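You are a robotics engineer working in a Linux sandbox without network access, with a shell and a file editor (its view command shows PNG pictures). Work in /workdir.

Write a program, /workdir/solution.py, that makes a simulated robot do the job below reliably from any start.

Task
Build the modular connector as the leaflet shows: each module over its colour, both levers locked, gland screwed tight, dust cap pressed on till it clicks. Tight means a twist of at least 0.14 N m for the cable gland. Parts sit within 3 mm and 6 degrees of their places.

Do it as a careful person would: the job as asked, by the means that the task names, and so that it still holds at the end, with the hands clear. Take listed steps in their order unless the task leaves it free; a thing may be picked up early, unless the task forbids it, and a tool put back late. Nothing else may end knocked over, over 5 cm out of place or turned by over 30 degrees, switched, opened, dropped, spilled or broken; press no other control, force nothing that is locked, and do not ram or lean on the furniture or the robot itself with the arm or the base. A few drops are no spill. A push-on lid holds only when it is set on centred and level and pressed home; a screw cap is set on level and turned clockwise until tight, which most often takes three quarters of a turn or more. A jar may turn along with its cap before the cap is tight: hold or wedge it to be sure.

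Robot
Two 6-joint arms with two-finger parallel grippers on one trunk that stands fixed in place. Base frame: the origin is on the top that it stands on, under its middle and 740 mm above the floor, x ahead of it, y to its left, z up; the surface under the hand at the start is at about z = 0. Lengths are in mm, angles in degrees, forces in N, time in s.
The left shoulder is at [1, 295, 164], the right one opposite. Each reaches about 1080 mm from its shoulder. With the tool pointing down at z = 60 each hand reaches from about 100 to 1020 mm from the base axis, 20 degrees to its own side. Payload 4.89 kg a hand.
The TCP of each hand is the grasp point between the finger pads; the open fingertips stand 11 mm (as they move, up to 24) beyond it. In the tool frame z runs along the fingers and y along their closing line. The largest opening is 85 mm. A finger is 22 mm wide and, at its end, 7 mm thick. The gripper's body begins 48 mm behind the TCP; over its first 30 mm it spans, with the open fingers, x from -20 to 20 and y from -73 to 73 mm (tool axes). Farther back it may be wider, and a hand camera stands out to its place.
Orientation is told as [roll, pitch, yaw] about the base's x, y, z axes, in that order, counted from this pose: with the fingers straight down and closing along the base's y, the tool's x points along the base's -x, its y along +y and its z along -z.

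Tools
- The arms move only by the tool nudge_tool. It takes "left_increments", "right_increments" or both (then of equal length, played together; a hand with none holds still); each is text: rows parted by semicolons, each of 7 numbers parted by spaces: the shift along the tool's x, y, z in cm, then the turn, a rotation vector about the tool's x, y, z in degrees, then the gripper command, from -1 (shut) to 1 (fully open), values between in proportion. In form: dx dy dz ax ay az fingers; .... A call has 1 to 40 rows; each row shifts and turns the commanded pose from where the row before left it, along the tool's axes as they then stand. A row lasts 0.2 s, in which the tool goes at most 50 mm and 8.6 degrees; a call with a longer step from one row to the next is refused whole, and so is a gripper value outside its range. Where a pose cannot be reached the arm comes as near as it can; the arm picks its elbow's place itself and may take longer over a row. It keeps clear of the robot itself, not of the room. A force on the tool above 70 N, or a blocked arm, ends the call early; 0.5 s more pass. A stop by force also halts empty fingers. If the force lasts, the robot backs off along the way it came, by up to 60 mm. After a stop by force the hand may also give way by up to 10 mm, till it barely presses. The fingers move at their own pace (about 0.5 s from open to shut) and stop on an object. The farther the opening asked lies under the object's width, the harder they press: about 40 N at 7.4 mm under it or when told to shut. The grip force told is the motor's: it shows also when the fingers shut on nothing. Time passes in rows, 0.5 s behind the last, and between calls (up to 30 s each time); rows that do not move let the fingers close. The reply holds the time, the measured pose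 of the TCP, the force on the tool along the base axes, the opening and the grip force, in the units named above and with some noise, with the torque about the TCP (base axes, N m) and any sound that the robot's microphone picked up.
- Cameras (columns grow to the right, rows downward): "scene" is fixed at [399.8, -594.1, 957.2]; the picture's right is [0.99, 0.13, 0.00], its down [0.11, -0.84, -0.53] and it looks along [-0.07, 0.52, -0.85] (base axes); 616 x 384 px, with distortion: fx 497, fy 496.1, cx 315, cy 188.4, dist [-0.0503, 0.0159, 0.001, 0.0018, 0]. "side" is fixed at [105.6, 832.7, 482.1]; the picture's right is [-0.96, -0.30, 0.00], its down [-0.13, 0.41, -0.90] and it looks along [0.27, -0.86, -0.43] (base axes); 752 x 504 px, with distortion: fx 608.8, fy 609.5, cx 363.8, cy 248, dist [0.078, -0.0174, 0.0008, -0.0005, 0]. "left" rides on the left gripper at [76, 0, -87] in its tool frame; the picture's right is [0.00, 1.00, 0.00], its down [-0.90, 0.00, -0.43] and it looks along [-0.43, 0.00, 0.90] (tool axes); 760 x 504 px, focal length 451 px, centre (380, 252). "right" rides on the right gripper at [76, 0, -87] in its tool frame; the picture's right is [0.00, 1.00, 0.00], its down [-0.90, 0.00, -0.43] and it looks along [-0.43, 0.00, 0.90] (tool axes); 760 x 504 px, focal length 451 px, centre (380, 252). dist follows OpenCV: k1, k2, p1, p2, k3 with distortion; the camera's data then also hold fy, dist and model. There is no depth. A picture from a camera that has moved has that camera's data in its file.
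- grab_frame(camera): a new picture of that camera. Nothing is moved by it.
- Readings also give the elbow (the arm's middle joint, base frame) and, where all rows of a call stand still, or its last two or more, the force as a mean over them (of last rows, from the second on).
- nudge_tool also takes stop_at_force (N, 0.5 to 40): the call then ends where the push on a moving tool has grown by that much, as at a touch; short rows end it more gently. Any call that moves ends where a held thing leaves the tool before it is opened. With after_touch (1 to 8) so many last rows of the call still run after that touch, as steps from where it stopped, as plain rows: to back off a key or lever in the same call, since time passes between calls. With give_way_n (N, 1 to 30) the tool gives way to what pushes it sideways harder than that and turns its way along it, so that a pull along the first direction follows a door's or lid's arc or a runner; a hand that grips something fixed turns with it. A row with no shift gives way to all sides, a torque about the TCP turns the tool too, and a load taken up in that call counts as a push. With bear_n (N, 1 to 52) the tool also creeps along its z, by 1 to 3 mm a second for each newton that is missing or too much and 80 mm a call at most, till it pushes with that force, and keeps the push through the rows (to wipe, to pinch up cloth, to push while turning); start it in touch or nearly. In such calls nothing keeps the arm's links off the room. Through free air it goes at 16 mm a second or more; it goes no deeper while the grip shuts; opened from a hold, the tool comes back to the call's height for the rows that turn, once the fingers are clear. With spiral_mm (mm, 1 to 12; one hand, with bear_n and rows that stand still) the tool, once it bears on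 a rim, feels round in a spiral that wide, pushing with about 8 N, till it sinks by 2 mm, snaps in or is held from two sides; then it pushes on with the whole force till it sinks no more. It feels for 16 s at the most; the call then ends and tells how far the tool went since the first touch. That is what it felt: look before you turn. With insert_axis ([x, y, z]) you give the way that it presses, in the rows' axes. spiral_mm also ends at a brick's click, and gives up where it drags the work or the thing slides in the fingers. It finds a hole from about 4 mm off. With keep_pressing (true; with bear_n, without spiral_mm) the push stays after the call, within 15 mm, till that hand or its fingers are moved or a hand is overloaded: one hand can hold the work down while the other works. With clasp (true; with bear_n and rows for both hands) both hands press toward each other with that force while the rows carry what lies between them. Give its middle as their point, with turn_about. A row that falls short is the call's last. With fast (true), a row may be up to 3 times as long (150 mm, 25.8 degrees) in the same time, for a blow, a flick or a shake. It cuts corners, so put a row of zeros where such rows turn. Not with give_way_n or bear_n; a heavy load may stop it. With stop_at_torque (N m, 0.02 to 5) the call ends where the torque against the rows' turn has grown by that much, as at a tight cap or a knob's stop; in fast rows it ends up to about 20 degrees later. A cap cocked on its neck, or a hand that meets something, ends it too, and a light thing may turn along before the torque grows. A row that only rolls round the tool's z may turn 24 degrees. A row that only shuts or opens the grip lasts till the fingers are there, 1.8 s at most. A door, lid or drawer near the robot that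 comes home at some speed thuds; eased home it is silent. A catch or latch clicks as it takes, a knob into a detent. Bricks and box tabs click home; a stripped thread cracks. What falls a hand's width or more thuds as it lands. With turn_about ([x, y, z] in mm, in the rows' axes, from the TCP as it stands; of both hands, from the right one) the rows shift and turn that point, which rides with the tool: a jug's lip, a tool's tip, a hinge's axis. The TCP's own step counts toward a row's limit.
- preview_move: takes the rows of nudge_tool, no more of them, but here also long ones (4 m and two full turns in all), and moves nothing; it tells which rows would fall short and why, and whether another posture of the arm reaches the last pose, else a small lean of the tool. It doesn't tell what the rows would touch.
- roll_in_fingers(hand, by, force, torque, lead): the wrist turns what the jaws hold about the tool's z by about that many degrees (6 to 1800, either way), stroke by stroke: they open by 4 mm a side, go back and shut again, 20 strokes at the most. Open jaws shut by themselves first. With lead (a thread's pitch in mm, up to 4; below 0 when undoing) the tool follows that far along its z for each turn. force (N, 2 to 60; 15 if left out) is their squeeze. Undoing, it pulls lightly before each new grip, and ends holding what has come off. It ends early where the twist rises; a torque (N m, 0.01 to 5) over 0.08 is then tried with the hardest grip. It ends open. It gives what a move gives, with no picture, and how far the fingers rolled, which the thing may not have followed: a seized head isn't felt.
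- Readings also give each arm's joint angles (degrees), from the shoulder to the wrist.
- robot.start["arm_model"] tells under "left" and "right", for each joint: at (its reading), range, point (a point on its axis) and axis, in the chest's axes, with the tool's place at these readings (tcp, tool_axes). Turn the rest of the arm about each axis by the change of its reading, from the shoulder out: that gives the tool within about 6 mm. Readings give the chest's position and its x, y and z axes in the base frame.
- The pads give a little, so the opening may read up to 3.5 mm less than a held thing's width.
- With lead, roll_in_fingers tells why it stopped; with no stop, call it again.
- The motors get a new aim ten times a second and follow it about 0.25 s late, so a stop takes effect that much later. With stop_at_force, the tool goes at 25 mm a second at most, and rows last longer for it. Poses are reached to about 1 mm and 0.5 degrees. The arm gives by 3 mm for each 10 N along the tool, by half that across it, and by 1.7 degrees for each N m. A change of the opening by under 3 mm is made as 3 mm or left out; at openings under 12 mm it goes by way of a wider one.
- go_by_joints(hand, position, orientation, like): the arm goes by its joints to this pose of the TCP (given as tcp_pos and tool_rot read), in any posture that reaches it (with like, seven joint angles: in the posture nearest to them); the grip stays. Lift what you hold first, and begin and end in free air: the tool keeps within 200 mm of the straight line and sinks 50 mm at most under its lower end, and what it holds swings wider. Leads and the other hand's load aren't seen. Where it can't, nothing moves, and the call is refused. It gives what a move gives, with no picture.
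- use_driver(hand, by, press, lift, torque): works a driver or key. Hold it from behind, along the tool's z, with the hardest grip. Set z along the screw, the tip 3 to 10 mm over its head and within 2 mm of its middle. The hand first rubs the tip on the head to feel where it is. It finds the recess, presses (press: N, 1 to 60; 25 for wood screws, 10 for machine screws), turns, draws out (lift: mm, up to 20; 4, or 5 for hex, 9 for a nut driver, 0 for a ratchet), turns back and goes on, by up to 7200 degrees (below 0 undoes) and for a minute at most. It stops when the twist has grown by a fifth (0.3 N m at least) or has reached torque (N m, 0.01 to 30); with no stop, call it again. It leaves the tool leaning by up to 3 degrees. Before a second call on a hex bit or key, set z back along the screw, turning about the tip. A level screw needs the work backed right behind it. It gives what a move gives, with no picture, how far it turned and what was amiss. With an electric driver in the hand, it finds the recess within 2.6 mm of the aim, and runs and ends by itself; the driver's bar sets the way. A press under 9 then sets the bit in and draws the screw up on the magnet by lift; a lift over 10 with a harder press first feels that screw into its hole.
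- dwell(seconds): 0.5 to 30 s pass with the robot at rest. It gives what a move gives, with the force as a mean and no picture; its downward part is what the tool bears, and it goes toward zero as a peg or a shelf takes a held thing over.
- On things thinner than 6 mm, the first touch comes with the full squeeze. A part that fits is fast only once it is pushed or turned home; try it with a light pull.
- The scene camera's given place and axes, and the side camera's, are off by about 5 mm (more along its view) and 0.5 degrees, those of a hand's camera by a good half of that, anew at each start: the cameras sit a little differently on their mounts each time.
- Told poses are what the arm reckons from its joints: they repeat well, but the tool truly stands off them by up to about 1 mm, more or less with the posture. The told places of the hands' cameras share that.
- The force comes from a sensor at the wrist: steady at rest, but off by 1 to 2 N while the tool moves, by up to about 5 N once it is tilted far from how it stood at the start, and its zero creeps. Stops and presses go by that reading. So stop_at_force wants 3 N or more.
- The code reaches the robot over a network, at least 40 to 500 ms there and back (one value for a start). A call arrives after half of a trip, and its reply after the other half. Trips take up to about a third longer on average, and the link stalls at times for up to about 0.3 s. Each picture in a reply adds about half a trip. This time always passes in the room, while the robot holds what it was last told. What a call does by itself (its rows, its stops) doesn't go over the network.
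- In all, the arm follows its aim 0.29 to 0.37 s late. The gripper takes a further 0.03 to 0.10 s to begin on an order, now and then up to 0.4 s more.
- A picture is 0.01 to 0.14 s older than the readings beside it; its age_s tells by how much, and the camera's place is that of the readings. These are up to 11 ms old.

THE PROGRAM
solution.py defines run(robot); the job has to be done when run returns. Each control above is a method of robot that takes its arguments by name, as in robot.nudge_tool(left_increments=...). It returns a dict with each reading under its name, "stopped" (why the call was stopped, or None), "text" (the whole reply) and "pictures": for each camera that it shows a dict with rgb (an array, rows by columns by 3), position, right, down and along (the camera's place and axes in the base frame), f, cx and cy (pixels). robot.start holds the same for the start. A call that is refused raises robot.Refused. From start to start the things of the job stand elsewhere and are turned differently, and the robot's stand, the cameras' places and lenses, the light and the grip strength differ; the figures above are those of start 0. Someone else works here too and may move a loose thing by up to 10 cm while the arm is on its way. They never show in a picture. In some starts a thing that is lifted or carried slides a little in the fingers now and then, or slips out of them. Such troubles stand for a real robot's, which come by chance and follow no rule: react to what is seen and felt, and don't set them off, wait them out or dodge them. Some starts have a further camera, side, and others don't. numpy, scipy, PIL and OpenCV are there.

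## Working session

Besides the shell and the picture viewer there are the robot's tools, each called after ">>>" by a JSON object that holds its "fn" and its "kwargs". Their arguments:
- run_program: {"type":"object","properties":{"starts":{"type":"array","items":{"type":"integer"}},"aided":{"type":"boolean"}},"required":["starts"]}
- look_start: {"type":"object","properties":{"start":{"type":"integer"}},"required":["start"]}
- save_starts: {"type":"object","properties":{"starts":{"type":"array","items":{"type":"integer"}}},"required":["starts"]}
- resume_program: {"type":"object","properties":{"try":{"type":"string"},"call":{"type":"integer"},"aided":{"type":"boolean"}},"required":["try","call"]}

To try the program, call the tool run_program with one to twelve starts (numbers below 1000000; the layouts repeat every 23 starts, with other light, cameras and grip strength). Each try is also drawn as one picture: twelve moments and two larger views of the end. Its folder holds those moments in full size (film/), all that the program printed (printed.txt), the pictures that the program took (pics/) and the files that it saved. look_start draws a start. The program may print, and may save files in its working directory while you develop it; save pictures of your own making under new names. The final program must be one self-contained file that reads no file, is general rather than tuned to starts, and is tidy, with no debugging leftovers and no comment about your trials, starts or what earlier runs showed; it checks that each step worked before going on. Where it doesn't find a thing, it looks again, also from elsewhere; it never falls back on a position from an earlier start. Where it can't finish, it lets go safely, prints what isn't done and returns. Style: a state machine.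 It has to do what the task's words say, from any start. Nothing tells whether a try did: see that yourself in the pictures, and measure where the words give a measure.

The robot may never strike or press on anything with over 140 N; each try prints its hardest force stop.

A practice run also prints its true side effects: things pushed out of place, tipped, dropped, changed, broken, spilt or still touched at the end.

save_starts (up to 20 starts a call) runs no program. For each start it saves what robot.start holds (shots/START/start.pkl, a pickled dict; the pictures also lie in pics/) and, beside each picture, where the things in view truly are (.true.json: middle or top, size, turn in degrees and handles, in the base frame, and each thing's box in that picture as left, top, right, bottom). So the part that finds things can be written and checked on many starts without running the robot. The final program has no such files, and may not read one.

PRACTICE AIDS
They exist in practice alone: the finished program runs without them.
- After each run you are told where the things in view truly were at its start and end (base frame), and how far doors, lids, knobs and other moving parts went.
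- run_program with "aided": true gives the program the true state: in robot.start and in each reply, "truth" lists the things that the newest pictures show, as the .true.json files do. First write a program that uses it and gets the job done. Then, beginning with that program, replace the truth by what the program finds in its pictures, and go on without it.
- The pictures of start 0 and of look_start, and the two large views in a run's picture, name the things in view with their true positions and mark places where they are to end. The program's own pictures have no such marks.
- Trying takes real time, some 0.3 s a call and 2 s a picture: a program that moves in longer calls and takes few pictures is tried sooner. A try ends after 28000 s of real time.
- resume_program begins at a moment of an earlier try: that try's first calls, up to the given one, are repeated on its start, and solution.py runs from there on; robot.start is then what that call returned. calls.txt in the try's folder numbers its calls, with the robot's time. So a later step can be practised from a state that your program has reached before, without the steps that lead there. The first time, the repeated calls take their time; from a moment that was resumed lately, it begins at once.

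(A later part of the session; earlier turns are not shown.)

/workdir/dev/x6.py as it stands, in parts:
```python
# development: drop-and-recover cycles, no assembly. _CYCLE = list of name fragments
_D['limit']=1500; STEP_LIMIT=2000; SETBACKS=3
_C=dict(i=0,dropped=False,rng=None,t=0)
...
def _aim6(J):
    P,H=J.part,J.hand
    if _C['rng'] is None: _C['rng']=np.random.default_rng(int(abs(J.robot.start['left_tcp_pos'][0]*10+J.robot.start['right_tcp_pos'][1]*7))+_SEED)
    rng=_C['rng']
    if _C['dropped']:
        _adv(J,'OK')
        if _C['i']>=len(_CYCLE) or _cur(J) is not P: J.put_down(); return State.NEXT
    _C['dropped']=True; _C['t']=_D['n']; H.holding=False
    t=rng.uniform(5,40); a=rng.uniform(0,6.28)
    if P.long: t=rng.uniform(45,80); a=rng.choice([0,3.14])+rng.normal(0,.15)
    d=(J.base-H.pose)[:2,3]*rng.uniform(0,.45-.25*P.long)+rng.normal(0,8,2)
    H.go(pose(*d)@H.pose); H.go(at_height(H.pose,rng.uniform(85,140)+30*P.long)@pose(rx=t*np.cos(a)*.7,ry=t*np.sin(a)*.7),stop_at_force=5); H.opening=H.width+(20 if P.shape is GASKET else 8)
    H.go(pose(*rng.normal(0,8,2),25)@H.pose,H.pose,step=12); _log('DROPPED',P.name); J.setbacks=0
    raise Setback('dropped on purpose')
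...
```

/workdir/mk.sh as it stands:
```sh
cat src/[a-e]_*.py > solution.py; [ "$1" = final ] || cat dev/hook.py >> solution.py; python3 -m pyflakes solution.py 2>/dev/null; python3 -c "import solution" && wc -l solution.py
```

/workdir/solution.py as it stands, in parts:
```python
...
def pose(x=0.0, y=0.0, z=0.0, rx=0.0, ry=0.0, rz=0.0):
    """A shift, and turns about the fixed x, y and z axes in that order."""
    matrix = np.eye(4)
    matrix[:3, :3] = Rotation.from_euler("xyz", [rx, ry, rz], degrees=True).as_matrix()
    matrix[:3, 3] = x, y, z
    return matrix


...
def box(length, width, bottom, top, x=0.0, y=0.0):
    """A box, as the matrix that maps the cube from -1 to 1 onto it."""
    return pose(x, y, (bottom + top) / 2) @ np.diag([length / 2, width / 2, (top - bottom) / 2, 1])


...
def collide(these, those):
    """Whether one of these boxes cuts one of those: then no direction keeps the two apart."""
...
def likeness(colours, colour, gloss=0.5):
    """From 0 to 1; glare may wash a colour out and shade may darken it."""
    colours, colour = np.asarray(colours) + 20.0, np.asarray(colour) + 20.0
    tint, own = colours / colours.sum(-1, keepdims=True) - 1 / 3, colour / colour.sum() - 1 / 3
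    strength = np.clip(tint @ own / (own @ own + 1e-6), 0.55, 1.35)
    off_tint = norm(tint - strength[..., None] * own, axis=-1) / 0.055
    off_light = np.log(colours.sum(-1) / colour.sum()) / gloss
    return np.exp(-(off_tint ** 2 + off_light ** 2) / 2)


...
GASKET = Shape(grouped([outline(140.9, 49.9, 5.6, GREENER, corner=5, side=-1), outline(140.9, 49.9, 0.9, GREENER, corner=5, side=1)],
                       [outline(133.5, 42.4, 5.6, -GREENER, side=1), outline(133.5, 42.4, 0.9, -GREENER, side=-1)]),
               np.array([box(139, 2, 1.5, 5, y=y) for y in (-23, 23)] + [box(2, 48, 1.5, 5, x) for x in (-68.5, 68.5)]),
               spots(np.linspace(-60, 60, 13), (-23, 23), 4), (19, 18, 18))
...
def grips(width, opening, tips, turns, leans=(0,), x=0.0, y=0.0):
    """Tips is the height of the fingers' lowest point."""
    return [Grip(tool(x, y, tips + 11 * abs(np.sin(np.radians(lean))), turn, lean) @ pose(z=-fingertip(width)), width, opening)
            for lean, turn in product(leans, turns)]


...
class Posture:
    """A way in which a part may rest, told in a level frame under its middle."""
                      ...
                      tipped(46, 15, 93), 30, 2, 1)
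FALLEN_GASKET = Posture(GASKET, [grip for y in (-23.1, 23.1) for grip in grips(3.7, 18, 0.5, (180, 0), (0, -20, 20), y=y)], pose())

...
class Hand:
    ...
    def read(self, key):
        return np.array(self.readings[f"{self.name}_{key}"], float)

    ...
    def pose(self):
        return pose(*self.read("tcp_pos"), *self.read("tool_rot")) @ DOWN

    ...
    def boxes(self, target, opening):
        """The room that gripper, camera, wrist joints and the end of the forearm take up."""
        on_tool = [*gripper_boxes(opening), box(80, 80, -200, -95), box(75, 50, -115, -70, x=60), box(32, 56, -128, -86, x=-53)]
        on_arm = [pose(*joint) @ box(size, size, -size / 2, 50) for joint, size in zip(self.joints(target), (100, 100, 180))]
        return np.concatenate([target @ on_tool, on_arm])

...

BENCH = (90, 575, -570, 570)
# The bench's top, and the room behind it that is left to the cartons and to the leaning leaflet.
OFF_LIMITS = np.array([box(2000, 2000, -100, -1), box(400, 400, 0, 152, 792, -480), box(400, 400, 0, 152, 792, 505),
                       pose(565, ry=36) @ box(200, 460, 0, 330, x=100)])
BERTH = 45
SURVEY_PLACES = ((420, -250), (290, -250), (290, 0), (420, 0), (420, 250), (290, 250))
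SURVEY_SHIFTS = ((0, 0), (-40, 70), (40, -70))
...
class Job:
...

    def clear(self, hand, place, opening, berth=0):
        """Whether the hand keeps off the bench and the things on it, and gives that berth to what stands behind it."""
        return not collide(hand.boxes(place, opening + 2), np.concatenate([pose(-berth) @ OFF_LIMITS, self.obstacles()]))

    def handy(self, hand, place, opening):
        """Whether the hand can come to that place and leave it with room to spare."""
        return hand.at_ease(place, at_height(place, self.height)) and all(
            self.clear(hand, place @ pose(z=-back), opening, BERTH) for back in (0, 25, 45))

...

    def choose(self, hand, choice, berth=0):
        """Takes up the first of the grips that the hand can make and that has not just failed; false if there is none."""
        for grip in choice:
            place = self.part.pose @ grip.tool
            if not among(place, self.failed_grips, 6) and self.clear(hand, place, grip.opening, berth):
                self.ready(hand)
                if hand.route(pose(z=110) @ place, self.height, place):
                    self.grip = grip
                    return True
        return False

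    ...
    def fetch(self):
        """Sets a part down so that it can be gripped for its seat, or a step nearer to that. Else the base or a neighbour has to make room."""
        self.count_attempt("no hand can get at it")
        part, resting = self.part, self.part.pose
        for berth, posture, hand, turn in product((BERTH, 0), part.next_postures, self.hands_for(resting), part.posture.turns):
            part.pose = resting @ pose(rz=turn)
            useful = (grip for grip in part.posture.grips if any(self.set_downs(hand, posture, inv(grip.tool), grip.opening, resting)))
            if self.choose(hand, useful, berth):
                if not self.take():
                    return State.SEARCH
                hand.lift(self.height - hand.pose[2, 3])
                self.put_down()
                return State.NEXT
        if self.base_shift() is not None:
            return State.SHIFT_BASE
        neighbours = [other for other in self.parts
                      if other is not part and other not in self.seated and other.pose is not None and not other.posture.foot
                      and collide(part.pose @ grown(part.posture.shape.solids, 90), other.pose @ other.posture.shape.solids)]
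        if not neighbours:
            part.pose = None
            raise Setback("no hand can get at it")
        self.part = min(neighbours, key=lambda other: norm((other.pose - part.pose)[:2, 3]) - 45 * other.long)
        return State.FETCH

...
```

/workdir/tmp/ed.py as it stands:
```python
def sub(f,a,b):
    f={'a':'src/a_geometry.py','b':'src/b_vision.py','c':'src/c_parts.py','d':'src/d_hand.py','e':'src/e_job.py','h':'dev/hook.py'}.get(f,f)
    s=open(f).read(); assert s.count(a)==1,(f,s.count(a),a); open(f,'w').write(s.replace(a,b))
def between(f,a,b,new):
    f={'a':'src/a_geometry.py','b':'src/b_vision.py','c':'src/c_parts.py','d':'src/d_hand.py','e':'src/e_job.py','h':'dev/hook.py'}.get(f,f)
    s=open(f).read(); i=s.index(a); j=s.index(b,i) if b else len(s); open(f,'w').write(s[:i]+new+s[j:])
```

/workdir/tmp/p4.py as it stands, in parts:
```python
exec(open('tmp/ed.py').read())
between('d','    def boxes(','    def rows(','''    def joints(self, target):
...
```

View /workdir/tmp/m.png

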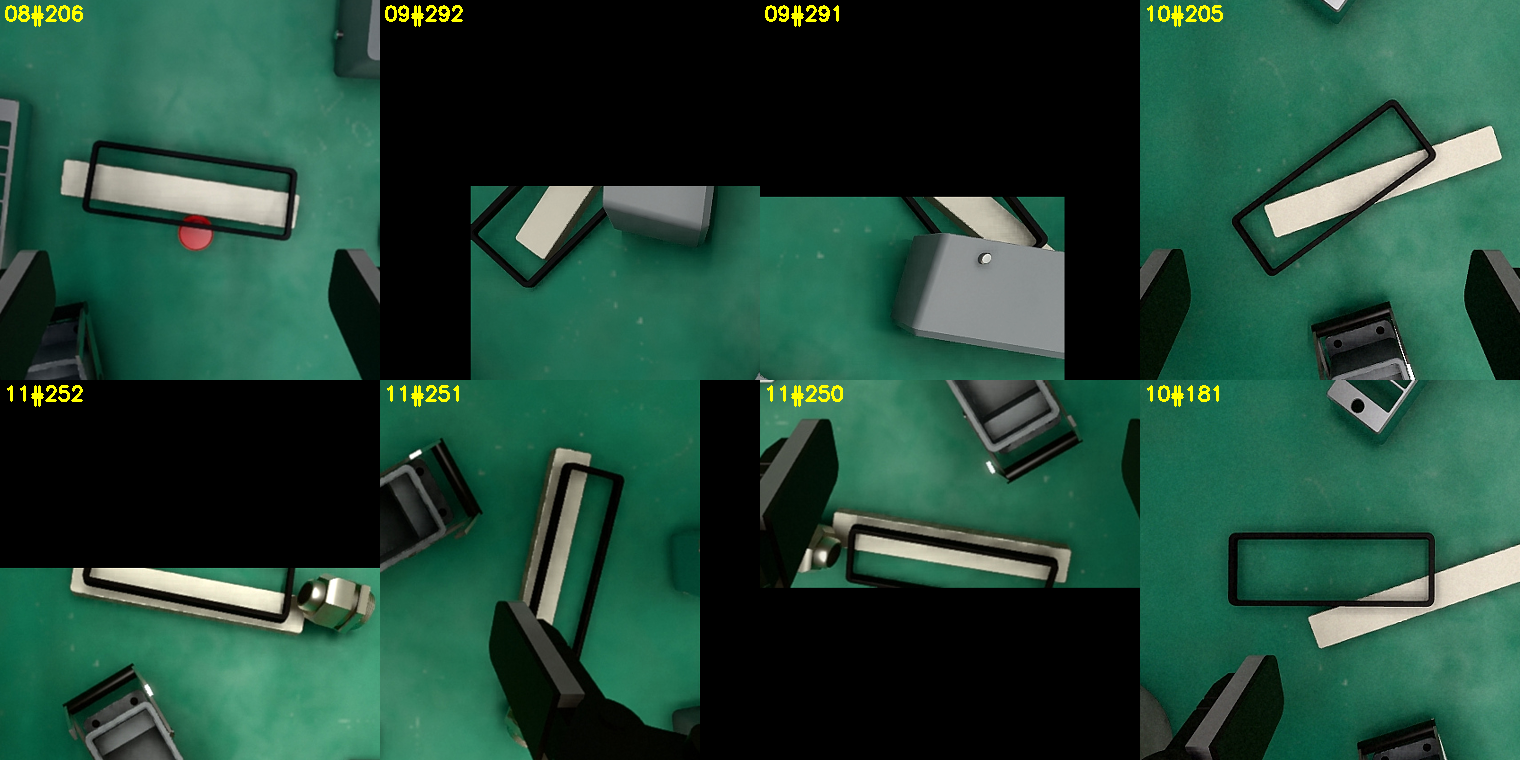

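```bash
cd /workdir; python3 - <<'E'
exec(open('tmp/ed.py').read())
sub('c','''FALLEN_GASKET = Posture(GASKET, [grip for y in (-23.1, 23.1) for grip in grips(3.7, 18, 0.5, (180, 0), (0, -20, 20), y=y)], pose())''',
'''FALLEN_GASKET = Posture(GASKET, [grip for x, y in product((0, -25, 25, -48, 48), (-23.1, 23.1))
                                 for grip in grips(3.7, 18, 0.5, (180, 0), (0, -20), x, y)], pose())''')
sub('e','''# The bench's top, and the room behind it that is left to the cartons and to the leaning leaflet.
OFF_LIMITS = np.array([box(2000, 2000, -100, -1), box(400, 400, 0, 152, 792, -480), box(400, 400, 0, 152, 792, 505),
                       pose(565, ry=36) @ box(200, 460, 0, 330, x=100)])
BERTH = 45
''','''# The bench's top, and the room behind it that is left to the cartons and to the leaning leaflet.
OFF_LIMITS = np.array([box(2000, 2000, -100, -1), box(400, 400, 0, 152, 790, -478), box(400, 400, 0, 152, 790, 505)])
LEAFLET = np.array([pose(ry=36) @ box(200, 460, 0, 330, x=100)])
LEAFLET_NEAR, LEAFLET_FAR = 520, 565
''')
sub('e','''    def clear(self, hand, place, opening, berth=0):
        """Whether the hand keeps off the bench and the things on it, and gives that berth to what stands behind it."""
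        return not collide(hand.boxes(place, opening + 2), np.concatenate([pose(-berth) @ OFF_LIMITS, self.obstacles()]))
''','''    def clear(self, hand, place, opening, leaflet=LEAFLET_FAR):
        """Whether the hand keeps off the bench, the things on it, and a leaflet that begins that far ahead."""
        obstacles = np.concatenate([OFF_LIMITS, pose(leaflet) @ LEAFLET, self.obstacles()])
        return not collide(hand.boxes(place, opening + 2), obstacles)
''')
sub('e','''opening, BERTH) for back''','''opening, LEAFLET_NEAR) for back''')
sub('e','''    def choose(self, hand, choice, berth=0):''','''    def choose(self, hand, choice, leaflet=LEAFLET_FAR):''')
sub('e','''self.clear(hand, place, grip.opening, berth):''','''self.clear(hand, place, grip.opening, leaflet):''')
sub('e','''        for berth, posture, hand, turn in product((BERTH, 0), part.next_postures''','''        leaflets = LEAFLET_NEAR, max(LEAFLET_FAR, resting[0, 3] + 30)
        for leaflet, posture, hand, turn in product(leaflets, part.next_postures''')
sub('e','''self.choose(hand, useful, berth):''','''self.choose(hand, useful, leaflet):''')
sub('e','''BENCH = (90, 575, -570, 570)''','''BENCH = (90, 590, -595, 595)''')
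sub('b','''    colours, colour = np.asarray(colours) + 20.0, np.asarray(colour) + 20.0''','''    colours, colour = np.maximum(colours, 0) + 20.0, np.asarray(colour) + 20.0''')
sub('dev/x6.py','''    if P.long: t=rng.uniform(45,80); a=rng.choice([0,3.14])+rng.normal(0,.15)
    d=(J.base-H.pose)[:2,3]*rng.uniform(0,.45-.25*P.long)+rng.normal(0,8,2)
''','''    if P.shape is GASKET: t=rng.uniform(0,20)
    elif P.long: t=rng.uniform(0,50); a=rng.choice([0,3.14])+rng.normal(0,.3)
    d=(J.base-H.pose)[:2,3]*max(0,rng.uniform(-.4,.5))+rng.normal(0,3,2)
''')
sub('dev/x6.py','''rng.uniform(85,140)+30*P.long''','''rng.uniform(100,150)''')
E
grep -n "np.log" src/*; sh mk.sh; (echo "_CYCLE=('gasket',)*7;_SEED=7"; cat dev/x6.py) >> solution.py; sed -i "s/_D\['limit'\]=1500/_D['limit']=900/" solution.py
```

```text
src/b_vision.py:271:    off_light = np.log(colours.sum(-1) / colour.sum()) / gloss
src/b_vision.py:287:        by_x, by_y = np.gradient(np.log(image + 20), axis=(0, 1))
1772 solution.py
```

>>> {"fn": "run_program", "kwargs": {"starts": [114,115,116,117], "aided": true}}

```text
start 114: the program ran to its end; ended at 633 s after 543 calls; force stops 0; side effects: none; picture: runs/055_start114/film.png
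truly, at the start (base frame, mm): base housing middle [256.0, -25.0, 17.0], turned -87.0 degrees; module frame middle [191.0, 231.0, 13.0], turned -125.0 degrees; guide pin middle [375.0, -60.0, 29.0], turned -90.0 degrees; guide bush middle [375.0, -100.0, 25.0], turned -90.0 degrees; power module middle [321.0, -145.0, 18.0], turned -64.0 degrees; pin module middle [305.0, -208.0, 18.0], turned -59.0 degrees; air module middle [369.0, -350.0, 18.0], turned -126.0 degrees; signal module middle [220.0, -329.0, 18.0], turned -69.0 degrees; control module middle [390.0, -281.0, 18.0], turned -102.0 degrees; earth module middle [220.0, -187.0, 18.0], turned -129.0 degrees; profile gasket middle [383.0, 132.0, 11.0], turned 2.0 degrees; connector hood middle [391.0, 267.0, 29.0], turned -82.0 degrees; cable gland middle [358.0, 376.0, 23.0], turned -92.0 degrees; dust cap middle [318.0, 35.0, 7.0], turned -55.0 degrees; leaflet middle [655.0, -6.0, 133.0], turned -111.0 degrees; parts carton middle [695.0, -420.0, 75.0], turned -92.0 degrees
truly, at the end (base frame, mm): base housing middle [256.0, -25.0, 17.0], turned -87.0 degrees; module frame middle [191.0, 231.0, 13.0], turned -125.0 degrees; guide pin middle [375.0, -60.0, 29.0], turned -90.0 degrees; guide bush middle [375.0, -100.0, 25.0], turned -90.0 degrees; power module middle [321.0, -145.0, 18.0], turned -64.0 degrees; pin module middle [305.0, -208.0, 18.0], turned -59.0 degrees; air module middle [369.0, -350.0, 18.0], turned -126.0 degrees; signal module middle [220.0, -329.0, 18.0], turned -69.0 degrees; control module middle [390.0, -281.0, 18.0], turned -102.0 degrees; earth module middle [220.0, -187.0, 18.0], turned -129.0 degrees; profile gasket middle [310.0, 50.0, 24.0], turned -32.0 degrees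; connector hood middle [392.0, 276.0, 29.0], turned -79.0 degrees; cable gland middle [358.0, 376.0, 23.0], turned -92.0 degrees; dust cap middle [318.0, 35.0, 7.0], turned -55.0 degrees; right locking lever middle [261.0, -110.0, 16.0], turned to -0.0 degrees (shut 0.0, open 52.0); left locking lever middle [250.0, 60.0, 16.0], turned to -0.0 degrees (shut 0.0, open 52.0)
truly, parts that move: right locking lever turns from 0 (shut) to 52 (open) degrees: -0 at the start, -0 to -0 on the way, -0 at the end; left locking lever turns from 0 (shut) to 52 (open) degrees: -0 at the start, -0 to -0 on the way, -0 at the end
The connector is built.

start 115: the program ran to its end; ended at 493 s after 339 calls; force stops 0; side effects: none; picture: runs/055_start115/film.png
truly, at the start (base frame, mm): base housing middle [238.0, -80.0, 17.0], turned -64.0 degrees; module frame middle [275.0, 238.0, 13.0], turned -96.0 degrees; guide pin middle [375.0, -60.0, 29.0], turned -90.0 degrees; guide bush middle [375.0, -100.0, 25.0], turned -90.0 degrees; power module middle [381.0, -190.0, 18.0], turned -110.0 degrees; pin module middle [240.0, -255.0, 18.0], turned -104.0 degrees; air module middle [242.0, -341.0, 18.0], turned -83.0 degrees; signal module middle [177.0, -339.0, 18.0], turned -58.0 degrees; control module middle [306.0, -308.0, 18.0], turned -86.0 degrees; earth module middle [355.0, -244.0, 18.0], turned -89.0 degrees; profile gasket middle [304.0, 118.0, 11.0], turned -10.0 degrees; connector hood middle [421.0, 249.0, 29.0], turned -68.0 degrees; cable gland middle [258.0, 354.0, 23.0], turned -65.0 degrees; dust cap middle [336.0, 26.0, 7.0], turned -87.0 degrees; leaflet middle [641.0, -18.0, 133.0], turned -103.0 degrees; parts carton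 middle [695.0, -420.0, 75.0], turned -92.0 degrees
truly, at the end (base frame, mm): base housing middle [238.0, -80.0, 17.0], turned -64.0 degrees; module frame middle [275.0, 238.0, 13.0], turned -96.0 degrees; guide pin middle [375.0, -60.0, 29.0], turned -90.0 degrees; guide bush middle [375.0, -100.0, 25.0], turned -90.0 degrees; power module middle [381.0, -190.0, 18.0], turned -110.0 degrees; pin module middle [240.0, -255.0, 18.0], turned -104.0 degrees; air module middle [242.0, -341.0, 18.0], turned -83.0 degrees; signal module middle [177.0, -339.0, 18.0], turned -58.0 degrees; control module middle [306.0, -308.0, 18.0], turned -86.0 degrees; earth module middle [355.0, -244.0, 18.0], turned -89.0 degrees; profile gasket middle [304.0, 117.0, 11.0], turned -10.0 degrees; connector hood middle [421.0, 249.0, 29.0], turned -68.0 degrees; cable gland middle [258.0, 354.0, 23.0], turned -65.0 degrees; dust cap middle [337.0, 24.0, 7.0], turned -88.0 degrees; right locking lever middle [276.0, -156.0, 16.0], turned to 0.0 degrees (shut 0.0, open 52.0); left locking lever middle [200.0, -3.0, 16.0], turned to 0.0 degrees (shut 0.0, open 52.0)
truly, parts that move: right locking lever turns from 0 (shut) to 52 (open) degrees: -0 at the start, -0 to -0 on the way, 0 at the end; left locking lever turns from 0 (shut) to 52 (open) degrees: -0 at the start, -0 to -0 on the way, 0 at the end
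The connector is built.

start 116: the program ran to its end; ended at 1006 s after 718 calls; force stops 0; side effects: none; picture: runs/055_start116/film.png
truly, at the start (base frame, mm): base housing middle [254.0, -72.0, 17.0], turned -76.0 degrees; module frame middle [228.0, 260.0, 13.0], turned -105.0 degrees; guide pin middle [375.0, -60.0, 29.0], turned -90.0 degrees; guide bush middle [375.0, -100.0, 25.0], turned -90.0 degrees; power module middle [408.0, -172.0, 18.0], turned -62.0 degrees; pin module middle [164.0, -135.0, 18.0], turned -107.0 degrees; air module middle [370.0, -346.0, 18.0], turned -98.0 degrees; signal module middle [237.0, -258.0, 18.0], turned -100.0 degrees; control module middle [401.0, -250.0, 18.0], turned -81.0 degrees; earth module middle [273.0, -195.0, 18.0], turned -61.0 degrees; profile gasket middle [333.0, 107.0, 11.0], turned 0.0 degrees; connector hood middle [391.0, 249.0, 29.0], turned -104.0 degrees; cable gland middle [227.0, 380.0, 23.0], turned -121.0 degrees; dust cap middle [428.0, -47.0, 7.0], turned -63.0 degrees; leaflet middle [633.0, 17.0, 133.0], turned -76.0 degrees; parts carton middle [695.0, -420.0, 75.0], turned -92.0 degrees
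truly, at the end (base frame, mm): base housing middle [254.0, -72.0, 17.0], turned -76.0 degrees; module frame middle [228.0, 260.0, 13.0], turned -105.0 degrees; guide pin middle [375.0, -60.0, 29.0], turned -90.0 degrees; guide bush middle [375.0, -100.0, 25.0], turned -90.0 degrees; power module middle [408.0, -172.0, 18.0], turned -62.0 degrees; pin module middle [164.0, -135.0, 18.0], turned -107.0 degrees; air module middle [370.0, -346.0, 18.0], turned -98.0 degrees; signal module middle [237.0, -258.0, 18.0], turned -100.0 degrees; control module middle [401.0, -250.0, 18.0], turned -81.0 degrees; earth module middle [273.0, -195.0, 18.0], turned -61.0 degrees; profile gasket middle [334.0, 107.0, 11.0], turned 0.0 degrees; connector hood middle [391.0, 249.0, 29.0], turned -104.0 degrees; cable gland middle [227.0, 380.0, 23.0], turned -121.0 degrees; dust cap middle [428.0, -47.0, 7.0], turned -63.0 degrees; right locking lever middle [275.0, -155.0, 16.0], turned to -0.0 degrees (shut 0.0, open 52.0); left locking lever middle [232.0, 10.0, 16.0], turned to 0.0 degrees (shut 0.0, open 52.0)
truly, parts that move: right locking lever turns from 0 (shut) to 52 (open) degrees: -0 at the start, -0 to -0 on the way, -0 at the end; left locking lever turns from 0 (shut) to 52 (open) degrees: -0 at the start, -0 to -0 on the way, 0 at the end
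The connector is built.

start 117: the program ran to its end; ended at 495 s after 369 calls; force stops 0; side effects: none; picture: runs/055_start117/film.png
truly, at the start (base frame, mm): base housing middle [241.0, -99.0, 17.0], turned -68.0 degrees; module frame middle [233.0, 246.0, 13.0], turned -82.0 degrees; guide pin middle [375.0, -60.0, 29.0], turned -90.0 degrees; guide bush middle [375.0, -100.0, 25.0], turned -90.0 degrees; power module middle [452.0, -154.0, 18.0], turned -81.0 degrees; pin module middle [335.0, -198.0, 18.0], turned -106.0 degrees; air module middle [377.0, -341.0, 18.0], turned -101.0 degrees; signal module middle [290.0, -310.0, 18.0], turned -84.0 degrees; control module middle [459.0, -217.0, 18.0], turned -93.0 degrees; earth module middle [280.0, -249.0, 18.0], turned -92.0 degrees; profile gasket middle [201.0, 80.0, 11.0], turned -12.0 degrees; connector hood middle [411.0, 287.0, 29.0], turned -73.0 degrees; cable gland middle [208.0, 376.0, 23.0], turned -92.0 degrees; dust cap middle [331.0, 52.0, 7.0], turned -100.0 degrees; leaflet middle [631.0, 10.0, 133.0], turned -98.0 degrees; parts carton middle [695.0, -420.0, 75.0], turned -92.0 degrees
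truly, at the end (base frame, mm): base housing middle [241.0, -99.0, 17.0], turned -68.0 degrees; module frame middle [233.0, 246.0, 13.0], turned -82.0 degrees; guide pin middle [375.0, -60.0, 29.0], turned -90.0 degrees; guide bush middle [375.0, -100.0, 25.0], turned -90.0 degrees; power module middle [452.0, -154.0, 18.0], turned -81.0 degrees; pin module middle [335.0, -198.0, 18.0], turned -106.0 degrees; air module middle [377.0, -341.0, 18.0], turned -101.0 degrees; signal module middle [290.0, -310.0, 18.0], turned -84.0 degrees; control module middle [459.0, -217.0, 18.0], turned -93.0 degrees; earth module middle [280.0, -249.0, 18.0], turned -92.0 degrees; profile gasket middle [200.0, 79.0, 11.0], turned -12.0 degrees; connector hood middle [411.0, 287.0, 29.0], turned -73.0 degrees; cable gland middle [208.0, 376.0, 23.0], turned -92.0 degrees; dust cap middle [331.0, 52.0, 7.0], turned -100.0 degrees; right locking lever middle [273.0, -178.0, 16.0], turned to -0.0 degrees (shut 0.0, open 52.0); left locking lever middle [208.0, -20.0, 16.0], turned to -0.0 degrees (shut 0.0, open 52.0)
truly, parts that move: right locking lever turns from 0 (shut) to 52 (open) degrees: -0 at the start, -0 to -0 on the way, -0 at the end; left locking lever turns from 0 (shut) to 52 (open) degrees: -0 at the start, -0 to -0 on the way, -0 at the end
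The connector is built.
```

```bash
cd /workdir; ls runs | tail -5; python3 tmp/rc2.py 055 | cut -c1-600
```

```text
054_start113
055_start114
055_start115
055_start116
055_start117

== 055_start114 Fgas@54 Fhoo@54 !it slipped out of the fingers
 gasket T[388,141,11] 1t0 0.95p0[387,141,2]#27 => OK
 gasket T[310,50,24] -32t66 0.3p1[251,-11,-86]#60 !it is nowhere to be seen') 0.3p1[254,-14,-86]#96 !it is nowhere to be seen') 0.32p1[253,-37,-86]#126 !it is nowhere to be seen') => it is nowhere to be seen
== 055_start115
 gasket T[306,115,11] -10t0 0.9p0[305,114,-10]#19 => OK
 gasket T[298,90,8] -16t9 0.55p1[295,90,-16]#25 Fgas@113 => OK
 gasket T[289,84,3] -13t180 0.81p1[289,84,-13]#31 Fgas@162 => OK
 gasket T[297,74,3] -2t180 0.81p1[297,73,-3]#37 Fgas@207 => OK
 gasket T[314,110,11] -10t180 0.8p0[314,110,-10]#43 => OK
 gasket T[303,114,11] -9t180 0.89p0[303,114,-9]#49 => OK
 gasket T[301,120,11] -9t180 0.85p0[301,120,-9]#55 => OK
== 055_start116
 gasket T[325,108,11] -1t0 0.82p0[325,108,-1]#19 => OK
 gasket T[328,109,11] -2t0 0.83p0[327,109,-2]#25 => OK
 gasket T[277,84,7] -9t170 0.47p1[277,84,-9]#58 Fgas@250 => OK
 gasket T[329,82,8] -3t170 0.48p1[329,82,-3]#91 Fgas@402 => OK
 gasket T[291,12,13] -27t155 0.32p1[256,-82,-76]#136 Fgas@605 => OK
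 gasket T[335,102,11] -1t180 0.83p0[335,102,-1]#142 => OK
 gasket T[334,56,3] -1t0 0.85p1[334,56,-2]#148 Fgas@680 => OK
== 055_start117
 gasket T[222,54,10] -41t173 0.6p1[222,54,-41]#19 Fgas@84 => OK
 gasket T[203,44,3] -11t180 0.81p1[203,44,-11]#25 Fgas@132 => OK
 gasket T[200,79,11] -13t180 0.93p0[200,79,-13]#31 => OK
 gasket T[210,38,3] -14t180 0.93p1[210,38,-14]#37 Fgas@208 => OK
 gasket T[195,84,11] -12t180 0.83p0[195,84,-12]#43 => OK
 gasket T[257,78,11] -67t0 0.65p1[258,80,-67]#49 Fgas@284 => OK
 gasket T[218,40,7] -1t10 0.66p1[216,40,-1]#55 Fgas@329 => OK
```

```bash
cd /workdir; cp -r src bak/src_055; sh mk.sh; (echo "_CYCLE=('pin','bush','orange','white','blue','green','frame','frame');_SEED=3"; cat dev/x6.py) >> solution.py; sed -i "s/_D\['limit'\]=1500/_D['limit']=1200/" solution.py
```

```text
1772 solution.py
```

>>> {"fn": "run_program", "kwargs": {"starts": [118,119,120,121,122], "aided": true}}

```text
start 118: the program ran to its end; ended at 1859 s after 1093 calls; force stops 0; side effects: none; picture: runs/056_start118/film.png
truly, at the start (base frame, mm): base housing middle [231.0, -64.0, 17.0], turned -82.0 degrees; module frame middle [159.0, 246.0, 13.0], turned -107.0 degrees; guide pin middle [375.0, -60.0, 29.0], turned -90.0 degrees; guide bush middle [375.0, -100.0, 25.0], turned -90.0 degrees; power module middle [411.0, -186.0, 18.0], turned -128.0 degrees; pin module middle [312.0, -154.0, 18.0], turned -102.0 degrees; air module middle [399.0, -320.0, 18.0], turned -117.0 degrees; signal module middle [270.0, -296.0, 18.0], turned -96.0 degrees; control module middle [391.0, -263.0, 18.0], turned -64.0 degrees; earth module middle [279.0, -235.0, 18.0], turned -118.0 degrees; profile gasket middle [410.0, 99.0,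 11.0], turned 9.0 degrees; connector hood middle [397.0, 291.0, 29.0], turned -70.0 degrees; cable gland middle [309.0, 307.0, 23.0], turned -95.0 degrees; dust cap middle [453.0, -46.0, 7.0], turned -53.0 degrees; parts carton middle [695.0, -420.0, 75.0], turned -92.0 degrees; leaflet middle [636.0, 7.0, 133.0], turned -86.0 degrees
truly, at the end (base frame, mm): base housing middle [231.0, -64.0, 17.0], turned -82.0 degrees; module frame middle [261.0, 201.0, 13.0], turned -33.0 degrees; guide pin middle [375.0, -60.0, 29.0], turned 164.0 degrees; guide bush middle [375.0, -101.0, 25.0], turned 165.0 degrees; power module middle [411.0, -186.0, 18.0], turned -128.0 degrees; pin module middle [207.0, 113.0, 18.0], turned -57.0 degrees; air module middle [461.0, -300.0, 18.0], turned 158.0 degrees; signal module middle [461.0, 21.0, 18.0], turned 95.0 degrees; control module middle [391.0, -263.0, 18.0], turned -64.0 degrees; earth module middle [301.0, -259.0, 18.0], turned 165.0 degrees; profile gasket middle [410.0, 99.0, 11.0], turned 9.0 degrees; connector hood middle [397.0, 291.0, 29.0], turned -70.0 degrees; cable gland middle [309.0, 307.0, 23.0], turned -95.0 degrees; dust cap middle [453.0, -46.0, 7.0], turned -53.0 degrees; right locking lever middle [243.0, -149.0, 16.0], turned to -0.0 degrees (shut 0.0, open 52.0); left locking lever middle [219.0, 20.0, 16.0], turned to -0.0 degrees (shut 0.0, open 52.0)
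truly, parts that move: right locking lever turns from 0 (shut) to 52 (open) degrees: -0 at the start, -0 to -0 on the way, -0 at the end; left locking lever turns from 0 (shut) to 52 (open) degrees: -0 at the start, -0 to -0 on the way, -0 at the end
The connector is built.

start 119: the program crashed; ended at 1933 s after 1201 calls; force stops 0; side effects: none; picture: runs/056_start119/film.png
truly, at the start (base frame, mm): base housing middle [248.0, -97.0, 17.0], turned -115.0 degrees; module frame middle [170.0, 220.0, 13.0], turned -91.0 degrees; guide pin middle [375.0, -60.0, 29.0], turned -90.0 degrees; guide bush middle [375.0, -100.0, 25.0], turned -90.0 degrees; power module middle [433.0, -137.0, 18.0], turned -60.0 degrees; pin module middle [377.0, -158.0, 18.0], turned -90.0 degrees; air module middle [380.0, -219.0, 18.0], turned -77.0 degrees; signal module middle [316.0, -302.0, 18.0], turned -105.0 degrees; control module middle [437.0, -183.0, 18.0], turned -86.0 degrees; earth module middle [235.0, -295.0, 18.0], turned -116.0 degrees; profile gasket middle [233.0, 44.0, 11.0], turned 7.0 degrees; connector hood middle [399.0, 284.0, 29.0], turned -64.0 degrees; cable gland middle [299.0, 396.0, 23.0], turned -56.0 degrees; dust cap middle [350.0, 42.0, 7.0], turned -107.0 degrees; leaflet middle [650.0, -29.0, 133.0], turned -106.0 degrees; parts carton middle [695.0, -420.0, 75.0], turned -92.0 degrees
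truly, at the end (base frame, mm): base housing middle [214.0, -143.0, 17.0], turned -115.0 degrees; module frame middle [188.0, 99.0, 20.0], turned -139.0 degrees; guide pin middle [473.0, -87.0, 6.0], turned 83.0 degrees; guide bush middle [375.0, -100.0, 25.0], turned -120.0 degrees; power module middle [451.0, -141.0, 8.0], turned -101.0 degrees; pin module middle [465.0, -183.0, 8.0], turned 101.0 degrees; air module middle [281.0, -219.0, 18.0], turned -24.0 degrees; signal module middle [461.0, 20.0, 18.0], turned -28.0 degrees; control module middle [458.0, -228.0, 8.0], turned -52.0 degrees; earth module middle [440.0, 101.0, 18.0], turned -58.0 degrees; profile gasket middle [227.0, 50.0, 13.0], turned 2.0 degrees; connector hood middle [399.0, 284.0, 29.0], turned -64.0 degrees; cable gland middle [299.0, 396.0, 23.0], turned -56.0 degrees; dust cap middle [350.0, 42.0, 7.0], turned -107.0 degrees; gasket rest middle [233.0, 43.0, 4.0], turned 6.0 degrees; left locking lever middle [251.0, -66.0, 16.0], turned to -0.0 degrees (shut 0.0, open 52.0)
truly, parts that move: right locking lever turns from 0 (shut) to 52 (open) degrees: -0 at the start, -0 to -0 on the way, -0 at the end; left locking lever turns from 0 (shut) to 52 (open) degrees: -0 at the start, -0 to -0 on the way, -0 at the end
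call limit

start 120: the program ran to its end; ended at 1654 s after 1199 calls; force stops 0; side effects: none; picture: runs/056_start120/film.png
truly, at the start (base frame, mm): base housing middle [253.0, -83.0, 17.0], turned -66.0 degrees; module frame middle [182.0, 280.0, 13.0], turned -115.0 degrees; guide pin middle [375.0, -60.0, 29.0], turned -90.0 degrees; guide bush middle [375.0, -100.0, 25.0], turned -90.0 degrees; power module middle [484.0, -109.0, 18.0], turned -120.0 degrees; pin module middle [381.0, -182.0, 18.0], turned -109.0 degrees; air module middle [374.0, -332.0, 18.0], turned -77.0 degrees; signal module middle [245.0, -346.0, 18.0], turned -72.0 degrees; control module middle [416.0, -265.0, 18.0], turned -124.0 degrees; earth module middle [274.0, -196.0, 18.0], turned -81.0 degrees; profile gasket middle [318.0, 114.0, 11.0], turned 32.0 degrees; connector hood middle [440.0, 280.0, 29.0], turned -71.0 degrees; cable gland middle [357.0, 415.0, 23.0], turned -114.0 degrees; dust cap middle [349.0, 8.0, 7.0], turned -88.0 degrees; parts carton middle [695.0, -420.0, 75.0], turned -92.0 degrees; leaflet middle [643.0, -50.0, 133.0], turned -89.0 degrees
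truly, at the end (base frame, mm): base housing middle [243.0, -82.0, 17.0], turned -66.0 degrees; module frame middle [280.0, 221.0, 13.0], turned -142.0 degrees; guide pin middle [375.0, -60.0, 29.0], turned -132.0 degrees; guide bush middle [375.0, -100.0, 25.0], turned 177.0 degrees; power module middle [484.0, -109.0, 18.0], turned -120.0 degrees; pin module middle [357.0, -247.0, 8.0], turned -21.0 degrees; air module middle [460.0, -200.0, 18.0], turned 153.0 degrees; signal module middle [160.0, 139.0, 18.0], turned -160.0 degrees; control module middle [416.0, -265.0, 18.0], turned -124.0 degrees; earth module middle [160.0, -141.0, 18.0], turned 31.0 degrees; profile gasket middle [318.0, 114.0, 11.0], turned 32.0 degrees; connector hood middle [440.0, 280.0, 29.0], turned -71.0 degrees; cable gland middle [357.0, 415.0, 23.0], turned -114.0 degrees; dust cap middle [349.0, 8.0, 7.0], turned -88.0 degrees; right locking lever middle [278.0, -160.0, 16.0], turned to 0.0 degrees (shut 0.0, open 52.0); left locking lever middle [208.0, -4.0, 16.0], turned to -0.0 degrees (shut 0.0, open 52.0)
truly, parts that move: right locking lever turns from 0 (shut) to 52 (open) degrees: -0 at the start, -0 to -0 on the way, 0 at the end; left locking lever turns from 0 (shut) to 52 (open) degrees: -0 at the start, -0 to -0 on the way, -0 at the end
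The connector is built.

start 121: the program crashed; ended at 1618 s after 1201 calls; force stops 0; side effects: none; picture: runs/056_start121/film.png
truly, at the start (base frame, mm): base housing middle [235.0, -98.0, 17.0], turned -81.0 degrees; module frame middle [247.0, 265.0, 13.0], turned -88.0 degrees; guide pin middle [375.0, -60.0, 29.0], turned -90.0 degrees; guide bush middle [375.0, -100.0, 25.0], turned -90.0 degrees; power module middle [317.0, -167.0, 18.0], turned -115.0 degrees; pin module middle [317.0, -221.0, 18.0], turned -96.0 degrees; air module middle [358.0, -357.0, 18.0], turned -121.0 degrees; signal module middle [339.0, -299.0, 18.0], turned -60.0 degrees; control module middle [446.0, -243.0, 18.0], turned -68.0 degrees; earth module middle [393.0, -163.0, 18.0], turned -90.0 degrees; profile gasket middle [165.0, 55.0, 11.0], turned 22.0 degrees; connector hood middle [440.0, 273.0, 29.0], turned -124.0 degrees; cable gland middle [260.0, 405.0, 23.0], turned -103.0 degrees; dust cap middle [294.0, 68.0, 7.0], turned -129.0 degrees; leaflet middle [664.0, -23.0, 133.0], turned -94.0 degrees; parts carton middle [695.0, -420.0, 75.0], turned -92.0 degrees
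truly, at the end (base frame, mm): base housing middle [188.0, -124.0, 17.0], turned -80.0 degrees; module frame middle [247.0, 265.0, 13.0], turned -88.0 degrees; guide pin middle [375.0, -59.0, 29.0], turned -39.0 degrees; guide bush middle [213.0, -91.0, 6.0], turned 11.0 degrees; power module middle [317.0, -167.0, 18.0], turned -115.0 degrees; pin module middle [280.0, -81.0, 18.0], turned -2.0 degrees; air module middle [388.0, 73.0, 8.0], turned 152.0 degrees; signal module middle [440.0, -1.0, 18.0], turned 37.0 degrees; control module middle [446.0, -243.0, 18.0], turned -68.0 degrees; earth module middle [385.0, -163.0, 18.0], turned -89.0 degrees; profile gasket middle [165.0, 55.0, 11.0], turned 22.0 degrees; connector hood middle [440.0, 273.0, 29.0], turned -124.0 degrees; cable gland middle [260.0, 405.0, 23.0], turned -103.0 degrees; dust cap middle [294.0, 68.0, 7.0], turned -129.0 degrees; right locking lever middle [202.0, -208.0, 16.0], turned to -0.0 degrees (shut 0.0, open 52.0); left locking lever middle [173.0, -40.0, 16.0], turned to -0.0 degrees (shut 0.0, open 52.0)
truly, parts that move: right locking lever turns from 0 (shut) to 52 (open) degrees: -0 at the start, -0 to -0 on the way, -0 at the end; left locking lever turns from 0 (shut) to 52 (open) degrees: -0 at the start, -0 to -0 on the way, -0 at the end
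call limit

start 122: the program ran to its end; ended at 1423 s after 1038 calls; force stops 0; side effects: none; picture: runs/056_start122/film.png
truly, at the start (base frame, mm): base housing middle [257.0, -60.0, 17.0], turned -95.0 degrees; module frame middle [165.0, 157.0, 13.0], turned -83.0 degrees; guide pin middle [375.0, -60.0, 29.0], turned -90.0 degrees; guide bush middle [375.0, -100.0, 25.0], turned -90.0 degrees; power module middle [418.0, -179.0, 18.0], turned -130.0 degrees; pin module middle [290.0, -218.0, 18.0], turned -116.0 degrees; air module middle [236.0, -337.0, 18.0], turned -122.0 degrees; signal module middle [185.0, -208.0, 18.0], turned -58.0 degrees; control module middle [479.0, -168.0, 18.0], turned -68.0 degrees; earth module middle [384.0, -243.0, 18.0], turned -84.0 degrees; profile gasket middle [365.0, 104.0, 11.0], turned 11.0 degrees; connector hood middle [451.0, 250.0, 29.0], turned -78.0 degrees; cable gland middle [240.0, 374.0, 23.0], turned -66.0 degrees; dust cap middle [436.0, -97.0, 7.0], turned -108.0 degrees; leaflet middle [618.0, -25.0, 133.0], turned -90.0 degrees; parts carton middle [695.0, -420.0, 75.0], turned -92.0 degrees
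truly, at the end (base frame, mm): 
truly, parts that move: right locking lever turns from 0 (shut) to 52 (open) degrees: -0 at the start, -0 to -0 on the way, -0 at the end; left locking lever turns from 0 (shut) to 52 (open) degrees: -0 at the start, -0 to -0 on the way, 0 at the end
The connector is built.
```

```bash
cd /workdir; python3 tmp/rc2.py 056 | cut -c1-460
```

```text
== 056_start118
 guide pin T[522,-172,6] 141t90 0.85p1[522,-173,-130]#28 Fpin@120 => OK
 guide bush T[319,-60,6] 152t90 0.78p1[319,-60,61]#46 Fbus@227 !it slipped out of the fingers T[513,14,6] -99t90 0.69p1[514,14,-8]#64 Fbus@315 !it slipped out of the fingers T[449,24,6] -97t90 0.86p1[449,24,-7]#76 Fbus@374 T[462,-120,6] 83t90 0.84p1[462,-121,173]#79 Fbus@400 => OK Fora@439
 orange module T[482,-109,8] -168t88 0.91p1[481,-109,12]#102 Fora@542 T[260,121,8] -108t88 0.93p1[260,120,72]#105 Fora@567 => OK
 white module T[248,-297,8] -175t88 0.87p1[248,-297,-175]#120 Fwhi@660 => OK
 blue module T[504,-334,8] 158t88 0.87p1[504,-335,-22]#135 Fblu@749 T[441,-320,8] 128t88 0.8p1[440,-320,-52]#138 Fblu@775 => OK
 green module T[129,-220,8] -15t88 0.65p1[128,-221,-15]#153 Fgre@862 => OK
 module frame T[118,117,21] -128t90 0.77p1[118,117,-128]#171 Fmod@971 Fmod@1003 => OK
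 module frame T[262,201,13] -93t0 0.88p0[262,200,-93]#183 => OK
== 056_start119
 guide pin T[464,-122,6] -98t90 0.87p1[463,-123,-7]#28 Fpin@121 !the fingers missed it') T[466,-129,5] -97t90 0.73p1[466,-130,-6]#46 Fpin@203 !the fingers met something on  0.78p1[466,-130,-6]#58 Fpin@260 !the fingers met something on  => FAILED the fingers met something on their way down
 guide bush T[331,-117,6] 162t90 0.79p1[330,-117,-108]#64 Fbus@299 T[300,-220,5] -18t90 0.68p1[300,-219,72]#67 Fbus@324 => OK
 orange module T[465,-183,8] 101t88 0.89p1[464,-183,-79]#88 Fora@448 !the fingers met something on  0.91p1[464,-183,-79]#103 Fora@517 !the fingers met something on  0.8p1[464,-182,-79]#112 Fora@567 !the fingers met something on  => FAILED the fingers met something on their way down
 white module T[254,-240,8] -179t88 0.81p1[254,-241,-178]#124 Fwhi@638 T[321,-280,8] 32t88 0.77p1[320,-281,32]#127 Fwhi@665 => OK
 blue module T[182,-279,18] -54t0 0.83p0[181,-280,-54]#142 => OK
 green module T[227,-301,8] 123t88 0.68p1[226,-302,-57]#157 Fgre@821 => OK
 module frame T[176,143,13] -121t0 0.89p0[176,143,-121]#172 => OK
 module frame T[188,99,20] -139t26 0.32p0[186,102,-139]#208
== 056_start120
 guide pin T[396,-160,6] -146t90 0.72p1[396,-160,-57]#28 Fpin@119 !the fingers missed it') T[426,-144,6] 34t90 0.83p1[426,-144,-57]#52 Fpin@238 T[467,-203,5] 153t90 0.83p1[467,-203,-117]#55 Fpin@264 => OK
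 guide bush T[320,-98,6] -103t90 0.76p1[320,-98,168]#73 Fbus@368 0.71p1[320,-97,168]#77 Fbus@394 T[440,-20,6] -162t90 0.79p1[440,-20,107]#80 Fbus@420 => OK T[373,-176,18] -57t0 0.83p0[373,-176,-58]#87
 orange module T[317,-126,19] -46t84 0.68p2[318,-124,-47]#99 Fora@545 T[418,-181,19] -77t84 0.62p2[419,-180,-77]#102 Fora@575 !it slipped out of the fingers T[337,-217,8] -142t88 0.96p1[336,-218,38]#117 Fora@646 => OK
 white module T[87,-237,8] -130t88 0.95p1[88,-236,50]#144 Fwhi@802 => OK !it slipped out of the fingers T[375,-333,18] -77t0 0.81p0[375,-333,-77]#159
 blue module T[264,-272,8] 2t88 0.68p1[264,-272,-177]#171 Fblu@947 => OK
 green module T[223,-203,18] -29t0 0.79p0[224,-202,-29]#186 Fgre@1034 => OK
 module frame T[195,274,13] -147t0 0.86p0[194,274,-147]#203 => OK
 module frame T[210,254,13] -112t0 0.9p0[209,254,-112]#215 => OK
== 056_start121 !the colours on the base canno !the colours on the base canno
 guide pin T[450,-30,6] -117t90 0.78p1[450,-30,153]#36 Fpin@156 => OK
 guide bush T[213,-91,6] 11t90 0.15p1[445,-232,18]#60 !it is nowhere to be seen') 0.11p1[439,-234,18]#90 !the fingers missed it') 0.29p0[375,-97,-90]#101 !it is nowhere to be seen') => FAILED it is nowhere to be seen
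 orange module T[112,-231,8] 87t88 0.94p1[112,-230,-93]#137 Fora@623 T[280,-21,8] -3t88 0.88p1[280,-20,177]#140 Fora@702 => OK
 white module T[477,-144,8] -113t88 0.95p1[477,-144,-113]#167 Fwhi@845 T[460,-80,8] -173t88 0.93p1[460,-80,-173]#170 Fwhi@870 => OK
 blue module T[239,-245,19] 109t84 0.63p2[238,-246,-71]#185 Fblu@959 !it slipped out of the fingers T[400,97,8] 140t88 0.85p1[400,97,140]#200 Fblu@1035 !it slipped out of the fingers T[432,90,19] 62t84 0.56p2[431,91,-117]#221 Fblu@1138 !it slipped out of the fingers => FAILED it slipped out of the fingers !it slipped out of the fingers T[385,-163,18] -89t0
== 056_start122
 guide pin T[328,-64,6] -79t90 0.8p1[328,-64,-169]#28 Fpin@119 T[439,1,5] -139t90 0.92p1[440,0,131]#31 Fpin@144 => OK
 guide bush T[354,-10,6] 168t90 0.82p1[355,-10,-102]#49 Fbus@248 T[441,0,5] -132t90 0.86p1[441,0,-42]#52 Fbus@274 !the fingers missed it') T[375,43,6] -131t90 0.82p1[376,42,-42]#70 Fbus@357 => OK
 orange module T[156,-150,8] -136t88 0.93p1[155,-150,44]#91 Fora@481 => OK
 white module T[85,-233,8] 146t88 0.95p1[84,-233,-34]#115 Fwhi@620 => OK
 blue module T[309,-432,8] -2t88 0.86p1[308,-432,-2]#130 Fblu@730 => OK
 green module T[247,-278,8] 11t88 0.8p1[246,-279,11]#145 Fgre@836 => OK
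 module frame 0.87p0[226,87,-99]#160 => OK
 module frame T[200,105,21] -129t90 0.81p1[200,104,-130]#172 Fmod@981 Fmod@996 => OK
```

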